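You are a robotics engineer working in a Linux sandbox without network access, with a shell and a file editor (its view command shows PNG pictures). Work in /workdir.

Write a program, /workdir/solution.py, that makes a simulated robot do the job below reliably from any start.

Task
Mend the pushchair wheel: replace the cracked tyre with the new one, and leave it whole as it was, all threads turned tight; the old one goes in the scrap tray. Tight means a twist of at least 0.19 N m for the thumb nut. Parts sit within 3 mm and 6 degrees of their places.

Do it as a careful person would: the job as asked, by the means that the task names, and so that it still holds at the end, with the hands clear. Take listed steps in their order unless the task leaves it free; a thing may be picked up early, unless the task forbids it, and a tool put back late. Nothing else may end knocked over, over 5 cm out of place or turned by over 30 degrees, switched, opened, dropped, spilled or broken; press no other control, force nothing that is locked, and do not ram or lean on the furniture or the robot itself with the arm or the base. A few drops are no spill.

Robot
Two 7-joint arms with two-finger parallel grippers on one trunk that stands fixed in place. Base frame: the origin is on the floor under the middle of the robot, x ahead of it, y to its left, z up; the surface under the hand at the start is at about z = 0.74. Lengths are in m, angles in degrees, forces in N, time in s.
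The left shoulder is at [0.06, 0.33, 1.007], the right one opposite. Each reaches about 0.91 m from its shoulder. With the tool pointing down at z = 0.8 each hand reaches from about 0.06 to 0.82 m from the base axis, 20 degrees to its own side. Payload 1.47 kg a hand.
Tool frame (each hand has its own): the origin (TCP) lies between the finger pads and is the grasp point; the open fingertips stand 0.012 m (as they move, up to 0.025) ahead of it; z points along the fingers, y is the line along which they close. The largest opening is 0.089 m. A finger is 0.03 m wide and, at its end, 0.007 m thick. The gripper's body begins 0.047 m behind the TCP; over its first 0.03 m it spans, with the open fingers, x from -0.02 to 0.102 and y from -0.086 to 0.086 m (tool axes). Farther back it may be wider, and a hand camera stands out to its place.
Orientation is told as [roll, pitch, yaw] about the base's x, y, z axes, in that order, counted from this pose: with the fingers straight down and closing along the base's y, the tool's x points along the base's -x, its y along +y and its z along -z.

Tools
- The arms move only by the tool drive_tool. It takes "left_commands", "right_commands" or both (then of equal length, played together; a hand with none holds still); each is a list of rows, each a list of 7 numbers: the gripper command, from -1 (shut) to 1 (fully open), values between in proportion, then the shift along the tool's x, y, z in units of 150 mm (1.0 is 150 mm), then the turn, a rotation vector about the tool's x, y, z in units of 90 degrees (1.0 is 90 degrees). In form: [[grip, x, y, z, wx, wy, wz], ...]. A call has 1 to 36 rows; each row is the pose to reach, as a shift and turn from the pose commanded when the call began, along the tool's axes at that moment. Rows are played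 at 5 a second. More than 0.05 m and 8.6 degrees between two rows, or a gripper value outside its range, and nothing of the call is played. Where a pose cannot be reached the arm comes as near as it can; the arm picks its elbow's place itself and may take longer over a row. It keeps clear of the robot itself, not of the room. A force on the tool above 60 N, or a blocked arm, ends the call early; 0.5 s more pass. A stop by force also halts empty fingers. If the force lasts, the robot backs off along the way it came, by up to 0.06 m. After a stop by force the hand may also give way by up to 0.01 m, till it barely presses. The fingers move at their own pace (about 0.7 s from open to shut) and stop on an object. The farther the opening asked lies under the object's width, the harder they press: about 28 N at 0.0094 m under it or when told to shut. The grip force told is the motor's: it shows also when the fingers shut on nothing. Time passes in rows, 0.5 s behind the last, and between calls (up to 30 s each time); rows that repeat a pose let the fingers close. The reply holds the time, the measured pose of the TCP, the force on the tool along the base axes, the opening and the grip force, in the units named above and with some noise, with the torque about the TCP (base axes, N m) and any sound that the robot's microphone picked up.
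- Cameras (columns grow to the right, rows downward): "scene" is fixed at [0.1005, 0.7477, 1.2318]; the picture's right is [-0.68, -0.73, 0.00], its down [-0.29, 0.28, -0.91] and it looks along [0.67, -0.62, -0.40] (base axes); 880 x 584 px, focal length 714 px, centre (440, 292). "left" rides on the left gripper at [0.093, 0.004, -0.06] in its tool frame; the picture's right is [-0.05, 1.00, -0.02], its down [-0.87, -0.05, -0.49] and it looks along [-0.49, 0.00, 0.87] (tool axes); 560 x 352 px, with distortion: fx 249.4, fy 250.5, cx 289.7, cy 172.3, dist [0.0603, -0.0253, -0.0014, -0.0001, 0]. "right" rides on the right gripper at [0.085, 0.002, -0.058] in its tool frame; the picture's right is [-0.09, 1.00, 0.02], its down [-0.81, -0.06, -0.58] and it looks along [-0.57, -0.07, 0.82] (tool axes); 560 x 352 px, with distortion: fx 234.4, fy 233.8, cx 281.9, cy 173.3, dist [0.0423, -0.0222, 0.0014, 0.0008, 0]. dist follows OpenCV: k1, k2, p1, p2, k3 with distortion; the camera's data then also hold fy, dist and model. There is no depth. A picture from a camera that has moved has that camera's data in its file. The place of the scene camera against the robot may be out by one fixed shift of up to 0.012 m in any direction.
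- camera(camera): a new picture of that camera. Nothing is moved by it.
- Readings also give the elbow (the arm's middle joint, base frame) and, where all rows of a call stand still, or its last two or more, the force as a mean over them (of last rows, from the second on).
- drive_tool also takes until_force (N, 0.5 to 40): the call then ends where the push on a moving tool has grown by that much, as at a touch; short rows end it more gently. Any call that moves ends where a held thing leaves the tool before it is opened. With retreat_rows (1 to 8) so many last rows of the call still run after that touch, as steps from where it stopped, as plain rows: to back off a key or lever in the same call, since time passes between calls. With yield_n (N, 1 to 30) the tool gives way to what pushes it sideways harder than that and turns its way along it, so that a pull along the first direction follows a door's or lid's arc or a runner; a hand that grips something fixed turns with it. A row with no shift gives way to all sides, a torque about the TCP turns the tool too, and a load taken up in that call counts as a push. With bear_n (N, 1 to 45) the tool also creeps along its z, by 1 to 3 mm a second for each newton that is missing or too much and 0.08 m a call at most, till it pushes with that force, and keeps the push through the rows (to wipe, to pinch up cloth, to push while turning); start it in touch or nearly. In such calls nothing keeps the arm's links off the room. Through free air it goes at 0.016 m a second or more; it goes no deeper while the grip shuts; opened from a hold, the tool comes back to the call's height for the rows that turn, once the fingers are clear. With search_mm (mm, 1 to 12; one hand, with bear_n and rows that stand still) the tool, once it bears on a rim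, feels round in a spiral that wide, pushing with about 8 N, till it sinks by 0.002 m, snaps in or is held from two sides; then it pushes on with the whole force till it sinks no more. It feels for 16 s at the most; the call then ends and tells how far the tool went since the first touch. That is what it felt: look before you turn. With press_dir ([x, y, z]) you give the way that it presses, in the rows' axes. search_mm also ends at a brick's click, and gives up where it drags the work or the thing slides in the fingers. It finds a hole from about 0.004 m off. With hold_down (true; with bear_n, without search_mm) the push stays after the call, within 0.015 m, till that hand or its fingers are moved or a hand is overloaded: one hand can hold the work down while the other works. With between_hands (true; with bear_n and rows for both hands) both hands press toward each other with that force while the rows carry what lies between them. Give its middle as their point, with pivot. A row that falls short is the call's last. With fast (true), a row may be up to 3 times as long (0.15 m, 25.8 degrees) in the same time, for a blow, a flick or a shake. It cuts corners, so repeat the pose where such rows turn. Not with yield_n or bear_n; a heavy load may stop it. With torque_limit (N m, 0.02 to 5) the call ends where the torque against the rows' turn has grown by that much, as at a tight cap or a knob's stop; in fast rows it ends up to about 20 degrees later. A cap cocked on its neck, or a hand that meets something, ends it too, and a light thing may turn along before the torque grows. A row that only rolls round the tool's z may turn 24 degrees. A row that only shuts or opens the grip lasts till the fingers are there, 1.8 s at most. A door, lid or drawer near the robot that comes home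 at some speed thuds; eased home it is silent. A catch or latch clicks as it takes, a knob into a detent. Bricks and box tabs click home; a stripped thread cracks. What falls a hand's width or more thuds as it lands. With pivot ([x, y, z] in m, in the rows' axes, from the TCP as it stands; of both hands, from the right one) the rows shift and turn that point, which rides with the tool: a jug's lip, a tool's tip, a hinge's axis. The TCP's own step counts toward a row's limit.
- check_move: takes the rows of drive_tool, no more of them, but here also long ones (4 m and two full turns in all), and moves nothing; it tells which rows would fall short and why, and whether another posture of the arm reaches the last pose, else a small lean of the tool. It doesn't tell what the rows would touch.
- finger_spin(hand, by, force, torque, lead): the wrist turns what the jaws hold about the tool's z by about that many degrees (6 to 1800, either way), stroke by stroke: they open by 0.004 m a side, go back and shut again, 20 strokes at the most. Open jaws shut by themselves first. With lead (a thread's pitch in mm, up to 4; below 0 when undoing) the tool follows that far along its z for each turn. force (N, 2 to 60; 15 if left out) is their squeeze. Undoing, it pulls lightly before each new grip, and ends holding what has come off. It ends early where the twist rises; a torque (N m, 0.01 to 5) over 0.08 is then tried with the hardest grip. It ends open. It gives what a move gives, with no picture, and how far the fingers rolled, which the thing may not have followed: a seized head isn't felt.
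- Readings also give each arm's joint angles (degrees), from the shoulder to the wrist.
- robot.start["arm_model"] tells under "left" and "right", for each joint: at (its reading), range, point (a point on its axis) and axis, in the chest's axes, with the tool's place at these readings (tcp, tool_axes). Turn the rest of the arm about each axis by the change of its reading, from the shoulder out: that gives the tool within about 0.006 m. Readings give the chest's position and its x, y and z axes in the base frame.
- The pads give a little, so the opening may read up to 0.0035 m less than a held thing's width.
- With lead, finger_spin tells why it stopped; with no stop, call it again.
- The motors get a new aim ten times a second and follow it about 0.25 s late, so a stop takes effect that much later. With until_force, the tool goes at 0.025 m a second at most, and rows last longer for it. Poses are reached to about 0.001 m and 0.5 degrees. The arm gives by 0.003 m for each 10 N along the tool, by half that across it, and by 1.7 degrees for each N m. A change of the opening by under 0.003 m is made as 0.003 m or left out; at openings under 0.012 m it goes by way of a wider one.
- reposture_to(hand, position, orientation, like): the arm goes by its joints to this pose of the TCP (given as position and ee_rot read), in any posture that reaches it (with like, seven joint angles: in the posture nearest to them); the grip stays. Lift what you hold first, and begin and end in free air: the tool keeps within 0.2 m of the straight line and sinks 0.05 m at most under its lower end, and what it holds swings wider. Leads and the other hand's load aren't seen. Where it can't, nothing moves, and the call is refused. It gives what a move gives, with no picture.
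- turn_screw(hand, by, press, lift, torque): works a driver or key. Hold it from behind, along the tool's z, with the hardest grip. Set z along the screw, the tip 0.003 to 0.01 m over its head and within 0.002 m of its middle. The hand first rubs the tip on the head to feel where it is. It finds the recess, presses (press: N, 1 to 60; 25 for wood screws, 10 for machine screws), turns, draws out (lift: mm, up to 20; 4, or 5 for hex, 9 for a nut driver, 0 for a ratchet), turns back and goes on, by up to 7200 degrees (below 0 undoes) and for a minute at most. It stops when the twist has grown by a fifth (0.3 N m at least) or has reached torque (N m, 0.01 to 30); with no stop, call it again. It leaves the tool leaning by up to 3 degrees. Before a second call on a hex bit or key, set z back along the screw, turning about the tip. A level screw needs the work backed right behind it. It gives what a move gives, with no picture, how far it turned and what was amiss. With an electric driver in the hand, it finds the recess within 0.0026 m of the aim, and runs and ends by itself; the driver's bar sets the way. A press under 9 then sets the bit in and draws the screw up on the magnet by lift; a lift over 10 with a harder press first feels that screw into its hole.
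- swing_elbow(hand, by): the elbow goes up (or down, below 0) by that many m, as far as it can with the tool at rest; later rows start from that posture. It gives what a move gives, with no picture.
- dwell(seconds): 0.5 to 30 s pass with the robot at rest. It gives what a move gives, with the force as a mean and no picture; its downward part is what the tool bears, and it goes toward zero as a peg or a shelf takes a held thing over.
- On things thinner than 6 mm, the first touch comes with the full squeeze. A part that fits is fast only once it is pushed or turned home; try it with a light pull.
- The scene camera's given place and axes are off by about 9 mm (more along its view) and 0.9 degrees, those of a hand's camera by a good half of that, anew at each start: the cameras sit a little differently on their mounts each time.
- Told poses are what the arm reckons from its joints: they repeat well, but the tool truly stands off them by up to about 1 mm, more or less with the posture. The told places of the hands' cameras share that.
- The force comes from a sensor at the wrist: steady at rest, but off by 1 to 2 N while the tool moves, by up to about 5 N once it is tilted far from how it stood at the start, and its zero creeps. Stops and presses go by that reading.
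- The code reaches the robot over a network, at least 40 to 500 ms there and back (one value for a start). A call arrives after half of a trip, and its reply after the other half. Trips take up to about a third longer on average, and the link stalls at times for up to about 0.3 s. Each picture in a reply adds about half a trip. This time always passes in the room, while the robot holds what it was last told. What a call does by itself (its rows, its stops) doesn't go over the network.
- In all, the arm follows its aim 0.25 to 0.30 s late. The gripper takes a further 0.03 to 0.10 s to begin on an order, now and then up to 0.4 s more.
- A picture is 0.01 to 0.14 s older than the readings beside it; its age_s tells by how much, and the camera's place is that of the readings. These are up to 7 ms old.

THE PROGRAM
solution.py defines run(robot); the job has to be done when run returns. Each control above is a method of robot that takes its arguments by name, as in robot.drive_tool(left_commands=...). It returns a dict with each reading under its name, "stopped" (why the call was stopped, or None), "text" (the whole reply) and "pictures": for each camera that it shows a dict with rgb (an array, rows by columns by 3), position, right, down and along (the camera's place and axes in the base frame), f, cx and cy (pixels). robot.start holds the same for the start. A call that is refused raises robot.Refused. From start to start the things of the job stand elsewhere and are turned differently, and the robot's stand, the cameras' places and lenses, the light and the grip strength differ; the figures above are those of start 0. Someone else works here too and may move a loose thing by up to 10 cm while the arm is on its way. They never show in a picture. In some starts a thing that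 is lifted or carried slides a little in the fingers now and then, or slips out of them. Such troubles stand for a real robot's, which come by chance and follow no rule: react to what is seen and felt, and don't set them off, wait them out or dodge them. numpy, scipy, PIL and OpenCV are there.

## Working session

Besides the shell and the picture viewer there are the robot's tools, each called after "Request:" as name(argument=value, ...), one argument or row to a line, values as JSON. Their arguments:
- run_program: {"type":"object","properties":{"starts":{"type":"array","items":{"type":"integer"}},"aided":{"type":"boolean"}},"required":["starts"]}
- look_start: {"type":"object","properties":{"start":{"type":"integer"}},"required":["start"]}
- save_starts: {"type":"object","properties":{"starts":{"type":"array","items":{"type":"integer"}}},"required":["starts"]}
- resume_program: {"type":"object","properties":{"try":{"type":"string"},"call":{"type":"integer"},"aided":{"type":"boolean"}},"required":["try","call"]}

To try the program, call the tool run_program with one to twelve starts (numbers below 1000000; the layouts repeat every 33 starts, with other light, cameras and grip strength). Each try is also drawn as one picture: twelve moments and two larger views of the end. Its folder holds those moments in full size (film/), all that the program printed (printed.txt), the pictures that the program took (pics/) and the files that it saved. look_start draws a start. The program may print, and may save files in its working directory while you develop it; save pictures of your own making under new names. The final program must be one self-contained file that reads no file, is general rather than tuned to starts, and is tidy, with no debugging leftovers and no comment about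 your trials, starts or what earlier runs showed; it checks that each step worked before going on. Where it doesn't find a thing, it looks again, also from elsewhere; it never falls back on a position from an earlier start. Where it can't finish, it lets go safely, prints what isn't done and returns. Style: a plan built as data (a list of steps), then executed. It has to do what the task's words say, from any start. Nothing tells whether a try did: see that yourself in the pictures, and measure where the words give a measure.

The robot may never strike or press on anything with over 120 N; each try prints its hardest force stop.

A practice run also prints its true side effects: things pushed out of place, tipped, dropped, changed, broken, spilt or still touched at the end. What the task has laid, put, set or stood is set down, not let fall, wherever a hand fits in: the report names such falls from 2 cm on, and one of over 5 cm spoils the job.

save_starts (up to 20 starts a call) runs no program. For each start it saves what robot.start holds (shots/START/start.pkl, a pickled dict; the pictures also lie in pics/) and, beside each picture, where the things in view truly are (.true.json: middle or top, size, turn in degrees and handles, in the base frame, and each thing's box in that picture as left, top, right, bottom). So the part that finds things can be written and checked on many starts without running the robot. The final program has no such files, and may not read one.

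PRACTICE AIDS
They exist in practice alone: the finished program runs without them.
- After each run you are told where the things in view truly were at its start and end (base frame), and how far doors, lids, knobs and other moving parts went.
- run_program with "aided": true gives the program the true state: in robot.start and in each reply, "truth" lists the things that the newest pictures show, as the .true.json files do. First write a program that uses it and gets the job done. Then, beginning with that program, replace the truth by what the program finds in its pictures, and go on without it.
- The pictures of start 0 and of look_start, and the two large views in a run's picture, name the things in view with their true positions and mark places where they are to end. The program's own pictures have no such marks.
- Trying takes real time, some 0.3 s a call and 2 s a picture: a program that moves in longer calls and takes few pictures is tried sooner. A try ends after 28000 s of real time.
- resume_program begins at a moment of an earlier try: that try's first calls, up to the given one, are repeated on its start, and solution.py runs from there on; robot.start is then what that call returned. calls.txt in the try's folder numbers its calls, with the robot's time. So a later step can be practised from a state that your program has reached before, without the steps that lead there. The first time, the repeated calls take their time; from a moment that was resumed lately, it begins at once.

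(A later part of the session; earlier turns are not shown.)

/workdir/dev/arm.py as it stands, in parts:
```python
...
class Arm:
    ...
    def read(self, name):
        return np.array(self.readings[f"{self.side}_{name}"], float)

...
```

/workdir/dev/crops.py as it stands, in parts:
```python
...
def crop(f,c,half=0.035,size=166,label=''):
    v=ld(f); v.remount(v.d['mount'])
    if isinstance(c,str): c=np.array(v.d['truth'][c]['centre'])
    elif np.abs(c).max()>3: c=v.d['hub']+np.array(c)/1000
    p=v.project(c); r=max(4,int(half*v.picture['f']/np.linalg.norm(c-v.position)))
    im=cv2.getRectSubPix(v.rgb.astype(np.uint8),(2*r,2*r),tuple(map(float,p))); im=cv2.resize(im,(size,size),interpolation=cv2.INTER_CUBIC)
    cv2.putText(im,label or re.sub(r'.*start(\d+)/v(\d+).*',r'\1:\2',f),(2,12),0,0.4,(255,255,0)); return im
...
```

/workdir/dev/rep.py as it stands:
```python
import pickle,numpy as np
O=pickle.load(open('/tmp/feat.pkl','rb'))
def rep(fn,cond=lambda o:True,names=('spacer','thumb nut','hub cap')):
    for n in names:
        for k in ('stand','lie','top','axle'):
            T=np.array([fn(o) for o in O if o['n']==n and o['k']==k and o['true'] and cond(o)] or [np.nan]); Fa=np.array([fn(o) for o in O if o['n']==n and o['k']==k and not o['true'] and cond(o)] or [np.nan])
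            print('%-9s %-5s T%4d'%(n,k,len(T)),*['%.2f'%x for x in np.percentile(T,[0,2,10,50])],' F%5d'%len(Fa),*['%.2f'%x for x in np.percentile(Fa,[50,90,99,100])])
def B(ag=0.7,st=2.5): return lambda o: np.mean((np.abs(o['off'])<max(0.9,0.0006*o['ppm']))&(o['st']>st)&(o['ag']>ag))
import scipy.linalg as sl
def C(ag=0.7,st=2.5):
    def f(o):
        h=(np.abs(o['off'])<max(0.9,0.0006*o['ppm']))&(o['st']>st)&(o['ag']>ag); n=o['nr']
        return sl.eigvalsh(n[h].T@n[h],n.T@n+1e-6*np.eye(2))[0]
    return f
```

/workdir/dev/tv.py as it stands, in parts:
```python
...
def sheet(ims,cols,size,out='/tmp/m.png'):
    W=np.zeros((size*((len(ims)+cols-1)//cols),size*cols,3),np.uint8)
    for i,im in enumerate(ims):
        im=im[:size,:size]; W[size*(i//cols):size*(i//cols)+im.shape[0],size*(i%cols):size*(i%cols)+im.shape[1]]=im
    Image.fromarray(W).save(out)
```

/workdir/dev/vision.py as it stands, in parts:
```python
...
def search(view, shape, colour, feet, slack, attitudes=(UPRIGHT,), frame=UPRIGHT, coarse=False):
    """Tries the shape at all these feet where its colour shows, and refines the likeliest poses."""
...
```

```bash
cd /workdir; cat > dev/tr <<'E'
#!/bin/bash
for d in /workdir/runs/$1_*; do echo -n "-- ${d##*start}:"; grep TROUBLE $d/log.txt | grep -v purpose | sed 's/.*TROUBLE //; s/\[.*//; s/the //g; s/arm did not arrive: //; s/stopped in row [0-9]* ([a-z]* hand)//' | cut -c1-50 | uniq -c | head -${2:-12} | tr '\n' ';' | sed 's/  */ /g'; echo; done
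E
chmod +x dev/tr; cat > dev/ctx <<'E'
#!/bin/bash
# ctx run pattern before after [width]
grep -m1 -B$3 -A$4 "$2" /workdir/runs/$1/log.txt | sed 's/array//g; s/  */ /g; s/; the commanded pose is now the measured one//; s/ (the readings are from after the stop)//; s/approached as far as the arm can: //' | grep -v '\] swing\|lift the hand' | cut -c1-${5:-190}
E
chmod +x dev/ctx; dev/tr 021; dev/ctx 021_start24 "TROUBLE.*force on the" 8 6;  echo; dev/ctx 021_start28 "DROP" 0 28
```

```text
-- 15: 1 hub cap does not stand on table ; 1 left : force on tool passed its limit at 81 N (rea; 1 left : force on tool passed its limit at 76 N (rea; 2 fingers met something on way to spacer ; 1 left : force on tool passed its limit at 74 N (rea; 3 fingers met something on way to spacer ; 1 left : force on tool passed its limit at 74 N (rea; 1 fingers met something on way to spacer ;
-- 22: 1 hub cap does not stand on table ; 1 thumb nut sat askew in fingers ; 1 thumb nut is no longer where it was ;
-- 23: 1 left : held thing left tool; commanded pose is now; 1 spacer is no longer where it was ; 10 neither arm reaches far enough ;
-- 24: 1 hub cap does not stand on table ; 1 left : held thing left tool; commanded pose is now; 1 outer rim is no longer where it was ; 1 left : force on tool passed its limit at 76 N (rea; 1 left : force on tool passed its limit at 78 N (rea; 1 left : force on tool passed its limit at 96 N (rea; 1 left : force on tool passed its limit at 75 N (rea; 1 left : force on tool passed its limit at 80 N (rea; 1 left : force on tool passed its limit at 60 N (rea; 1 left : force on tool passed its limit at 93 N (rea; 2 left : force on tool passed its limit at 85 N (rea; 1 left : force on tool passed its limit at 60 N (rea;
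-- 26: 1 right : held thing left tool; commanded pose is no; 1 hub cap does not stand on table ; 1 right : held thing left tool; commanded pose is no; 1 hub cap does not stand on table ; 1 hub cap sat askew in fingers ;
-- 27: 1 hub cap does not stand on table ; 2 hub cap sat askew in fingers ; 1 hub cap did not snap home ;
-- 28: 10 hub cap did not come to rest where it should ;
-- 9: 1 hub cap does not stand on table ; 3 thumb nut is not to be seen ; 1 left : held thing left tool; commanded pose is now; 2 outer rim is not to be seen ; 1 left place is out of reach ; 3 outer rim is not to be seen ; 2 left place is out of reach ; 1 outer rim is not to be seen ;
[ 949] v125 hold outer rim True 0.72/0.72 [ 0. 0.2 48.8] lean [-0.3 -1.2] gap 27.5 err [287.5 146.5 -5.2] tilt 0 yaw -170.0
[ 960] feel True rel [-0.4 0.2 5.2] h 109.0 F [1.2 0.9 1.1] gap 27.2
[ 973] v126 spot_standing outer rim True 0.95 [ 0.2 0.2 60.4] lean 0.5 err [286.6 147.1 -75.8] tilt 0 yaw -170.0 
[ 973] == fit the spacer
[ 977] v127 spot_standing spacer True 0.61 [-63.4 19.2 -0. ] lean 0.0 err [ -64. 18. -157.3] tilt 0 yaw -79.0 
[ 977] roomiest spacer [-63.4 19.2 27.5] [ -0. 0. -20.]
[ 983] TROUBLE the left arm did not arrive: stopped in row 5 (left hand): the force on the tool passed its limit at 76 N ['mount', 'take', 'pick_with', 'pick', 'reach_for']
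[ 987] == fit the spacer
[ 991] v128 spot_standing spacer True 0.67 [-63.2 18.2 -0. ] lean 0.0 err [ -63.8 17. -157.3] tilt 0 yaw -79.0 
[ 991] roomiest spacer [-63.2 18.2 27.5] [ -0. 0. -10.]
[ 997] TROUBLE the left arm did not arrive: stopped in row 5 (left hand): the force on the tool passed its limit at 78 N ['mount', 'take', 'pick_with', 'pick', 'reach_for']

[ 64] DROP hub cap [-90. -57.5 156.3]
[ 65] drive_tool [] ['heard: thud'] p [-136. -86.2 185.1] yaw -39 F [-0.3 0. 0.2] gap 51.3
[ 66] TROUBLE dropped on purpose ['set_aside', 'park', 'set_down', 'carry', 'travel']
[ 67] == pull the hub cap off
[ 70] v011 spot_standing hub cap True 0.83 [-132.1 -178.7 0. ] lean 0.0 err [-0.4 -3.3 -0.7] tilt 180 yaw 17.0 
[ 70] v011 tell_ends hub cap True 0.83 [-132.1 -178.7 36. ] lean 180.0 err [-0.4 -3.3 -0.7] tilt 180 yaw 17.0 
[ 73] v012 spot_again hub cap True 0.83 [-131.4 -175.4 35.9] lean 179.5 err [ 0.5 -0. -0.8] tilt 180 yaw 17.0 
[ 73] roomiest hub cap [-132.4 -173.7 30.4] [ 0. -22. -60.5]
[ 81] feel False rel [ 0.3 -0.1 -0.1] h 78.3 F [-0.3 -0.1 0. ] gap 59.8
[ 81] v013 spot_again hub cap True 0.85 [-131.2 -176.7 36. ] lean 178.0 err [ 0.5 -0.7 -0.8] tilt 180 yaw 17.0 
[ 85] v014 between hub cap 0.95
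[ 91] v015 hold hub cap False 0.00/0.40 [-7.4 0. -3.7] lean [ 0.3 -155.8] gap 39.1 err [ 0.3 -1.1 -0.7] tilt 179 yaw 17.0
[ 91] roomiest hub cap [-175.7 -108.9 33.1] [ 0.3 48. -60.9]
[ 95] v016 hold hub cap True 0.00/0.51 [12.6 -0. 3. ] lean [ 0.3 142.6] gap 39.1 err [-0.4 4. -2.6] tilt 110 yaw 12.0
[ 100] v017 hold hub cap True 0.66/0.66 [12.5 -0.1 3.1] lean [ 0.3 141.1] gap 39.1 err [ 0.6 -1.9 -4.3] tilt 179 yaw 22.0
[ 106] feel False rel [ 0.1 -0.1 0.2] h 30.8 F [-0.6 -0.2 0. ] gap 39.1
[ 106] TROUBLE the hub cap did not come to rest where it should ['set_aside', 'park', 'set_down']
[ 113] == pull the hub cap off
[ 113] roomiest hub cap [ 22.8 206.3 42.6] [ 0.3 -22. -59.2]
[ 117] v018 hold hub cap True 0.64/0.64 [12.4 -0.1 2.9] lean [ 0.3 140.8] gap 39.1 err [ 1.8 -1.4 -4.7] tilt 179 yaw 60.0
[ 120] v019 hold hub cap True 0.60/0.60 [12.4 -0. 2.8] lean [ 0.4 140.5] gap 39.1 err [ 1.8 -0.5 -3.8] tilt 179 yaw 60.0
[ 127] feel False rel [ 0.4 -0.2 0.5] h 30.4 F [-0.9 -0.2 1.3] gap 39.1
[ 127] TROUBLE the hub cap did not come to rest where it should ['set_aside', 'park', 'set_down']
[ 134] == pull the hub cap off
[ 134] roomiest hub cap [-207.7 -14.3 42. ] [ 0.4 -22. -39. ]
[ 138] v020 hold hub cap True 0.58/0.58 [12.3 -0.1 2.7] lean [ 0.3 140.3] gap 39.1 err [ 1.2 -0.8 -4.4] tilt 179 yaw 56.0
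```

```bash
cd /workdir; for s in 23 24 26 9; do dev/ctx 021_start$s "TROUBLE.*left the tool" 2 3 220; echo; done; grep -B1 -A3 "TROUBLE.*left the tool" runs/021_start26/log.txt | tail -5 | cut -c1-220; echo;  dev/ctx 021_start27 "TROUBLE.*snap" 9 12 170; grep "TROUBLE.*nut is not to be" -B1 runs/021_start9/log.txt | head -2 | cut -c1-150;  grep "TROUBLE.*rim is not to be" -B1 runs/021_start9/log.txt | head -2 | cut -c1-150; grep -m3 "out of reach," runs/021_start9/log.txt | cut -c1-250
```

```text
[ 349] finger_spin [] ['fingers rolled: 150.0', 'strokes: 2'] p [ 0.4 0.1 137.7] yaw -171 F [-0.4 0.1 -0.3] gap 44.1
[ 374] finger_spin [] ['fingers rolled: -480.0', 'strokes: 3', 'stopped: it has come off its thread and is still held'] p [ 0.3 0.5 144.1] yaw -321 F [-0.2 0. -1.4] gap 27.6
[ 375] TROUBLE the left arm did not arrive: stopped in row 5 (left hand): the held thing left the tool ['set_aside', 'take', 'pick_with', 'pick', 'rise']
[ 377] == unscrew the thumb nut
[ 379] v021 spot_standing thumb nut True 0.95 [ 0. -0.1 111.3] lean 0.0 err [-0.2 0.5 -0. ] tilt 0 yaw 90.0 

[ 385] finger_spin [] ['fingers rolled: 150.0', 'strokes: 2'] p [ -0.1 0.3 135.7] yaw -12 F [-0.1 0.3 0.8] gap 42.0
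[ 437] finger_spin [] ['fingers rolled: -690.0', 'strokes: 5', 'stopped: it has come off its thread and is still held'] p [ -0.8 1.2 143. ] yaw -162 F [-0.2 0.5 -0.1] gap 27.5
[ 438] TROUBLE the left arm did not arrive: stopped in row 5 (left hand): the held thing left the tool ['set_aside', 'take', 'pick_with', 'pick', 'rise']
[ 441] == unscrew the thumb nut

[ 88] roomiest hub cap [-192.9 -87.5 32.9] [ 0. 48. -60.7]
[ 90] drive_tool [] ['heard: thud', 'stopped in row 7 (right hand): the held thing left the tool'] p [-214.8 -68.5 185.3] yaw -41 F [-0.5 0.4 0.6] gap 0.0
[ 90] TROUBLE the right arm did not arrive: stopped in row 7 (right hand): the held thing left the tool ['set_aside', 'park', 'set_down', 'carry', 'travel']
[ 91] == pull the hub cap off
[ 93] v016 spot_standing hub cap False 0.00 true [-394.3 73.7 17.8] tilt 180 

[1375] drive_tool [] ['heard: thud', 'stopped in row 5 (left hand): the held thing left the tool'] p [ -94.4 -154.5 184.9] yaw -80 F [-0.4 0.4 0.8] gap 0.0
[1375] TROUBLE the left arm did not arrive: stopped in row 5 (left hand): the held thing left the tool ['set_aside', 'park', 'set_down', 'carry', 'travel']
[1377] == unscrew the thumb nut

[ 240] drive_tool [] ['heard: thud', 'stopped in row 5 (right hand): the held thing left the tool; the commanded pose is now the measured one'] p [-189.5  -90.6  185.5] yaw -51 F [0.1 0.1 0.4] gap 0.0
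[ 240] TROUBLE the right arm did not arrive: stopped in row 5 (right hand): the held thing left the tool; the commanded pose is now the measured one ['set_aside', 'park', 'set_down', 'carry', 'travel']
[ 240] == lift the hand clear
[ 241] == pull the hub cap off
[ 243] v044 spot_standing hub cap True 0.86 [-161.2  -60.9    0.1] lean 0.0 err [2.1 0.4 0.3] tilt 180 yaw -121.0 

[1428] v163 spot_standing hub cap True 0.88 [ 0.4 0.2 93.9] lean 0.2 err [ 0.2 -0. -0.9] tilt 0 yaw -40.0 
[1434] feel True rel [0.3 0.3 8.1] h 155.9 F [-0.1 -0.5 0.4] gap 0.0
[1438] drive_tool ['bear_n'] [] p [ 3.3 2. 155.6] yaw -45 F [-7.8 -3.1 29.8] gap 0.0
[1441] drive_tool ['bear_n'] [] p [ -0.1 0.2 155.9] yaw -45 F [ 0.1 -0.6 1.1] gap 0.0
[1447] feel True rel [0.9 0.1 8.4] h 156.2 F [ 0.3 -0.5 0.6] gap 0.0
[1451] drive_tool ['bear_n'] [] p [ 5.4 2.4 155.9] yaw -46 F [-11.6 -3.4 44.3] gap 0.0
[1454] drive_tool ['bear_n'] [] p [ -0.2 -0.3 155.9] yaw -46 F [ 0. -0.5 1.2] gap 0.0
[1459] v164 spot_standing hub cap True 0.92 [-0.1 -0.1 93.2] lean 0.3 err [ 0.5 -0.3 -1.6] tilt 0 yaw -40.0 
[1459] TROUBLE the hub cap did not snap home ['press_cap']
[1461] == fit the hub cap and press it home
[1463] v165 spot_standing hub cap True 0.94 [-0. 0. 93.1] lean 0.2 err [ 0.6 -0.3 -1.6] tilt 0 yaw -40.0 
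[1470] feel True rel [0.3 0.2 8.2] h 156.0 F [ 0.1 -0.5 0.8] gap 0.0
[1473] drive_tool ['bear_n'] [] p [ 3.2 2. 155.7] yaw -45 F [-7.2 -2.7 30. ] gap 0.0
[1476] drive_tool ['bear_n'] [] p [ 0.1 0. 156. ] yaw -45 F [ 0.4 -0.4 1. ] gap 0.0
[1482] feel True rel [0.4 0.1 8.1] h 155.9 F [ 0.1 -0.7 1.1] gap 0.0
[1486] drive_tool ['bear_n'] ['heard: snap'] p [ 2.6 1.7 155.6] yaw -45 F [-17.2 -5.3 43.3] gap 0.0
[1489] drive_tool ['bear_n'] [] p [ 0.2 -0.6 156.1] yaw -45 F [ 0.1 -0.6 1.2] gap 0.0
[1494] v166 spot_standing hub cap True 0.84 [ 0.3 -0.1 94.5] lean 0.3 err [ 0.1 -0.4 -0.3] tilt 0 yaw -40.0 
[1494] == take the hands clear
[ 721] v079 spot_again thumb nut False 0.00 true [-49.2 -85.1  14.2] tilt 90 
[ 721] TROUBLE the thumb nut is not to be seen ['set_aside', 'locate']
[1720] v232 spot_again outer rim False 0.00 true [ -36.2 -191.1    9.2] tilt 86 
[1720] TROUBLE the outer rim is not to be seen ['set_aside', 'locate']
[2144] drive_tool [] ['left hand out of reach, approached as far as the arm can: row 14 (row 14: the arm would meet the other arm; short by 0.032 m and 1.0 degrees)'] p [-496.7 -467.8  225.5] yaw -91 F [-0.7  0.2 -0.4] gap 64.0
[3258] drive_tool [] ['left hand out of reach, approached as far as the arm can: row 3 (row 3: the arm would meet the other arm; short by 0.005 m and 7.0 degrees)'] p [-483.  -435.   225.1] yaw -190 F [-0.8  0.4 -0.8] gap 88.1
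[3371] drive_tool [] ['left hand out of reach, approached as far as the arm can: row 10 (row 10: the arm would meet the other arm; short by 0.003 m and 3.0 degrees)'] p [-484.2 -456.5  224.9] yaw -104 F [-0.7  0.3 -0.4] gap 88.1
```

View /workdir/runs/021_start9/film.png

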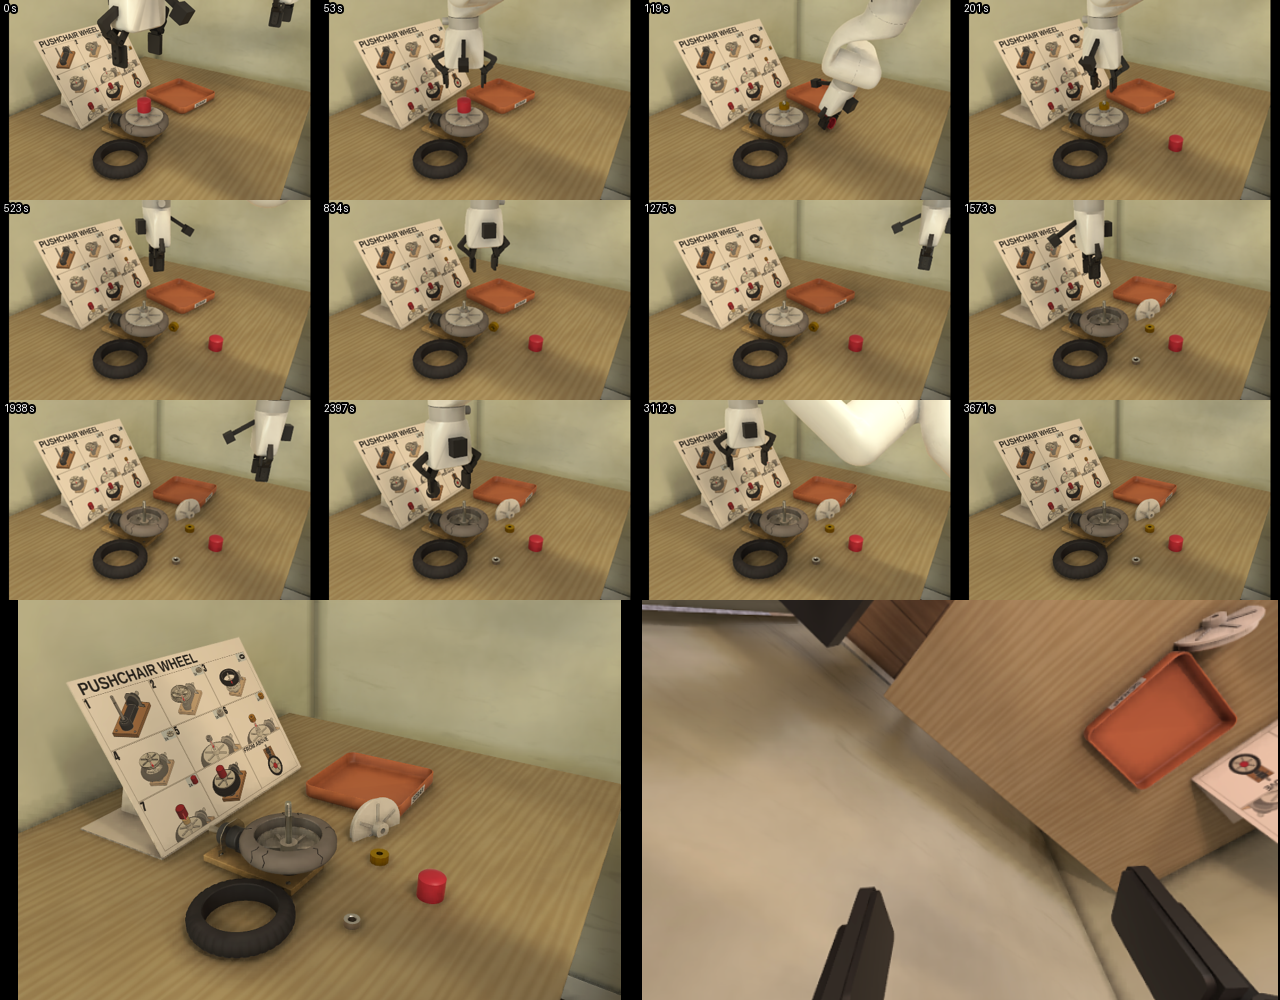

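```bash
cd /workdir; grep -n "heard" runs/021_start27/log.txt | grep -v thud | cut -c1-150; dev/ctx 021_start27 "1428\] v163" 7 0 170; for d in runs/019* runs/020* runs/021*; do grep -B2 "heard: snap" $d/log.txt | tail -3 | sed 's/  */ /g; s/spot_standing hub cap True//; s/drive_tool//; s/gap.*//; s/tilt.*//; s/rel.*\] h/h/; s/^\[ *[0-9]*\]//' | cut -c1-110 | tr '\n' ' '; grep -q "heard: snap" $d/log.txt && echo ${d##*/}; done
```

```text
16:[  77] drive_tool [] ['heard: pop'] p [  0.   -0.6 185.5] yaw -45 F [ 0.1 -0.4 -0.7] gap 39.3
350:[1486] drive_tool ['bear_n'] ['heard: snap'] p [  2.6   1.7 155.6] yaw -45 F [-17.2  -5.3  43.3] gap 0.0
[1398] v160 hold hub cap True 0.76/0.76 [-0.1 0.1 28.9] lean [0.1 0.2] gap 39.7 err [ 0.2 -0.7 -0.9] tilt 0 yaw -3.0
[1398] roomiest hub cap [ -0.2 0.1 125.9] [ 0.1 -0.2 -60. ]
[1402] v161 hold hub cap True 0.73/0.73 [-0.1 0.1 28.6] lean [0.1 0.1] gap 39.7 err [ 0.6 -0.7 -0.5] tilt 1 yaw -36.0
[1405] v162 hold hub cap True 0.59/0.71 [-10.3 0. 43.7] lean [ -0. -28.8] gap 39.7 err [ 0.8 -2.3 -18.7] tilt 1 yaw -36.0
[1411] feel True rel [ 0.6 -0.2 13.9] h 149.2 F [-0.2 0.1 0.4] gap 39.7
[1420] drive_tool ['bear_n', 'search_mm'] ['the right tool went since the first touch: [-0.0004, 0.0036, -0.0238]', 'stopped in row 3 (right hand): it sank and bears agai
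[1428] v163 spot_standing hub cap True 0.88 [ 0.4 0.2 93.9] lean 0.2 err [ 0.2 -0. -0.9] tilt 0 yaw -40.0 
 v090  0.92 [ 0.4 -0. 96.1] lean 0.3 err [ 0.3 0.5 -0.1]   feel True h 157.1 F [0.7 0.2 0.6]    ['bear_n'] ['heard: snap'] p [ 2.5 1. 156.1] yaw -66 F [-11.5 2.1 30.1]  019_start0
 v088 hold hub cap True 0.98/0.98 [ 1. -0.1 26.8] lean [-0. -0.6]   v089 hold hub cap True 0.90/0.90 [ 1.4 -0. 26.6] lean [ 0.1 -0.4]    ['until_force'] ['heard: snap', "stopped in row 23 (left hand): the force on the tool changed by as much as  019_start1
 v087  0.92 [ 0.2 -0.3 95.7] lean 0.2 err [ 0. -0.4 -0.7]   feel True h 157.2 F [-0.2 0.3 0.9]    ['bear_n'] ['heard: snap'] p [ 1.6 0.5 155.8] yaw -55 F [-13.3 0.7 30. ]  019_start10
 v088  0.89 [ 0.1 -0.3 95.7] lean 0.1 err [ 0.6 0.5 -1. ]   feel True h 157.6 F [-0.3 1.1 1.6]    ['bear_n'] ['heard: snap'] p [ 0.7 -0.2 156.1] yaw -80 F [-13.4 5.7 29.3]  019_start11
 feel True h 124.1 F [-0.7 -0.3 0.7]   v087  0.94 [ 0.4 0.1 95.4] lean 0.1 err [ 0.8 -0.3 -1.1]    ['until_force'] ['heard: snap', "stopped in row 10 (right hand): the force on the tool changed by as much as 019_start21
 v089  0.93 [ 0.1 -0. 95.6] lean 0.1 err [ 0.2 0.7 -0.9]   feel True h 157.2 F [0.3 0.3 0.6]    ['bear_n'] ['heard: snap'] p [ 2.1 -0.6 156. ] yaw -72 F [-11. 3.1 30.2]  019_start3
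 v089  0.94 [ 0.3 -0.1 94.9] lean 0.2 err [-0.1 -0.5 -2. ]   feel True h 156.9 F [ 0.4 -1. 0.8]    ['bear_n'] ['heard: snap'] p [ 1.7 1.2 156. ] yaw -38 F [-10.8 -5.3 30. ]  019_start5
 v413  0.78 [ 0.3 -0.2 95.6] lean 0.4 err [-0.3 -0.1 -0.4]   feel True h 157.1 F [-0.5 -0.5 1. ]    ['bear_n'] ['heard: snap'] p [ 0.3 0.7 155.5] yaw -37 F [-13.7 -5.1 30.2]  020_start12
 swing  feel True h 156.7 F [-0.4 -0.1 -0.4]    ['bear_n'] ['heard: snap'] p [ 1.7 0.4 155.3] yaw -76 F [-11.6 3.3 29.7]  020_start14
 v140  0.87 [ 0.4 -0.2 96. ] lean 0.3 err [-0.3 -0.5 0.4]   feel True h 157.2 F [-0.3 0.2 0. ]    ['bear_n'] ['heard: snap'] p [ 1.8 0.2 156.1] yaw -69 F [-13.4 1.5 29.8]  020_start16
 v141  0.92 [ 0. -0.3 95.7] lean 0.1 err [ 0.2 0.3 -0.6]   feel True h 157.0 F [-0.2 -0.5 1.2]    ['bear_n'] ['heard: snap'] p [ 1.7 -0.4 155.8] yaw -84 F [-11.6 4.8 29.6]  021_start22
 v165  0.95 [ 0.4 -0. 96.2] lean 0.1 err [0.7 0.3 0.4]   feel True h 157.1 F [ 0.5 -1.4 0.1]    ['bear_n'] ['heard: snap'] p [ 1.5 1. 155.9] yaw -46 F [-10.6 -5.2 30.4]  021_start26
  ['bear_n'] [] p [ 0.1 0. 156. ] yaw -45 F [ 0.4 -0.4 1. ]   feel True h 155.9 F [ 0.1 -0.7 1.1]    ['bear_n'] ['heard: snap'] p [ 2.6 1.7 155.6] yaw -45 F [-17.2 -5.3 43.3]  021_start27
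```

```bash
cd /workdir; dev/lg 021_start9 "DROP thumb" 330 130 | grep "True" | head -12; cat > /tmp/a.py <<'E'
import sys; sys.path.insert(0,'dev'); from crops import *
n0=int(re.search(r'DROP thumb.*?v(\d+)',open('runs/021_start9/log.txt').read(),re.S)[1])
sheet([crop(F('021_start9',n),'thumb nut') for n in range(n0,n0+12)],6,166)
E
python3 /tmp/a.py
```

```text
[ 415] v037 spot_fallen thumb nut True 0.62 [-49.4 -78.8 14.9] lean 90.0 err [ 1.4 -0.5 0.7] tilt 90 yaw -169.0 (2s)
[ 420] v038 spot_again thumb nut True 0.58 [-48.8 -79.2 14.8] lean 88.6 err [ 1.9 -1. 0.8] tilt 90 yaw -169.0 
[ 428] v040 spot_again thumb nut True 0.46 [-48.9 -79.6 14.8] lean 91.4 err [ 1.8 -1.4 0.4] tilt 90 yaw -169.0 
[ 442] v042 spot_fallen thumb nut True 0.78 [-46.1 -92.5 14.9] lean 90.0 err [ 1.9 -0.5 0.7] tilt 90 yaw -169.0 (2s)
[ 453] v044 spot_again thumb nut True 0.55 [-45.8 -93.5 14.8] lean 88.8 err [ 2.1 -1.5 0.7] tilt 90 yaw -169.0 
[ 457] v045 spot_again thumb nut True 0.45 [-45.4 -93.4 14.8] lean 89.5 err [ 2.4 -1.4 0.7] tilt 90 yaw -169.0 
[ 469] v047 spot_fallen thumb nut True 0.75 [ 64.8 -48.2 92.9] lean 104.9 err [114.6 30.1 76.9] tilt 90 yaw -169.0 (2s)
[ 497] v052 spot_fallen thumb nut True 0.73 [ 37.3 -27.3 92.9] lean 60.7 err [91.8 54.8 82.2] tilt 90 yaw -169.0 (2s)
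[ 511] v053 spot_again thumb nut True 0.60 [ 36.8 -26.1 92.9] lean 58.2 err [91.1 56. 82.4] tilt 90 yaw -169.0 
[ 582] v062 spot_fallen thumb nut True 0.62 [-56.6 -38.2 93. ] lean 103.7 err [-12.6 42.4 77.2] tilt 90 yaw -169.0 (6s)
[ 615] v066 spot_again thumb nut True 0.46 [-59.5 -39.2 93. ] lean 103.5 err [-15.4 41.5 77.1] tilt 90 yaw -169.0 
[ 670] v072 spot_standing thumb nut True 0.70 [-51.6 -81.8 0. ] lean 0.0 err [-2.4 3.3 -7.2] tilt 90 yaw -169.0 
```

View /tmp/m.png

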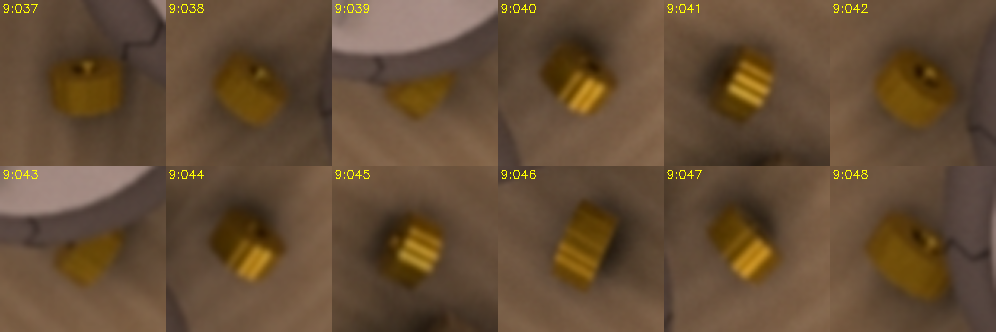

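```bash
cd /workdir/dev; python3 -c "
from rep import *
c=lambda o:o['vis']>0.85 and o['ppm']>600 and o['facing']>0.3
for s,a in ((5,-0.4),(4,-1.1)):
    rep(lambda o: np.mean((np.abs(o['off'])<max(0.9,0.0006*o['ppm']))&((o['st']>1.5)&(o['ag']>0.3)|(o['st']>s)&(o['ag']>a))),c,('spacer','thumb nut'));print()
" | sed 's/ nan//g'
```

```text
spacer    stand T 186 0.22 0.36 0.74 0.90  F  372 0.41 0.52 0.58 0.60
spacer    lie   T  54 0.65 0.68 0.71 0.83  F    9 0.53 0.58 0.60 0.61
spacer    top   T   1  F  215 0.41 0.52 0.64 0.79
spacer    axle  T  96 0.35 0.45 0.57 0.78  F   33 0.38 0.45 0.47 0.47
thumb nut stand T 333 0.63 0.69 0.82 0.95  F  252 0.38 0.45 0.55 0.57
thumb nut lie   T  13 0.85 0.86 0.90 0.95  F    1
thumb nut top   T   1  F  155 0.38 0.46 0.53 0.55
thumb nut axle  T 170 0.46 0.73 0.84 0.91  F    1

spacer    stand T 186 0.23 0.37 0.74 0.91  F  372 0.44 0.55 0.61 0.62
spacer    lie   T  54 0.70 0.71 0.73 0.88  F    9 0.53 0.58 0.62 0.62
spacer    top   T   1  F  215 0.44 0.54 0.66 0.79
spacer    axle  T  96 0.35 0.45 0.57 0.79  F   33 0.40 0.45 0.49 0.50
thumb nut stand T 333 0.63 0.76 0.83 0.95  F  252 0.39 0.47 0.56 0.59
thumb nut lie   T  13 0.85 0.86 0.90 0.95  F    1
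thumb nut top   T   1  F  155 0.39 0.48 0.58 0.60
thumb nut axle  T 170 0.46 0.73 0.84 0.91  F    1
```

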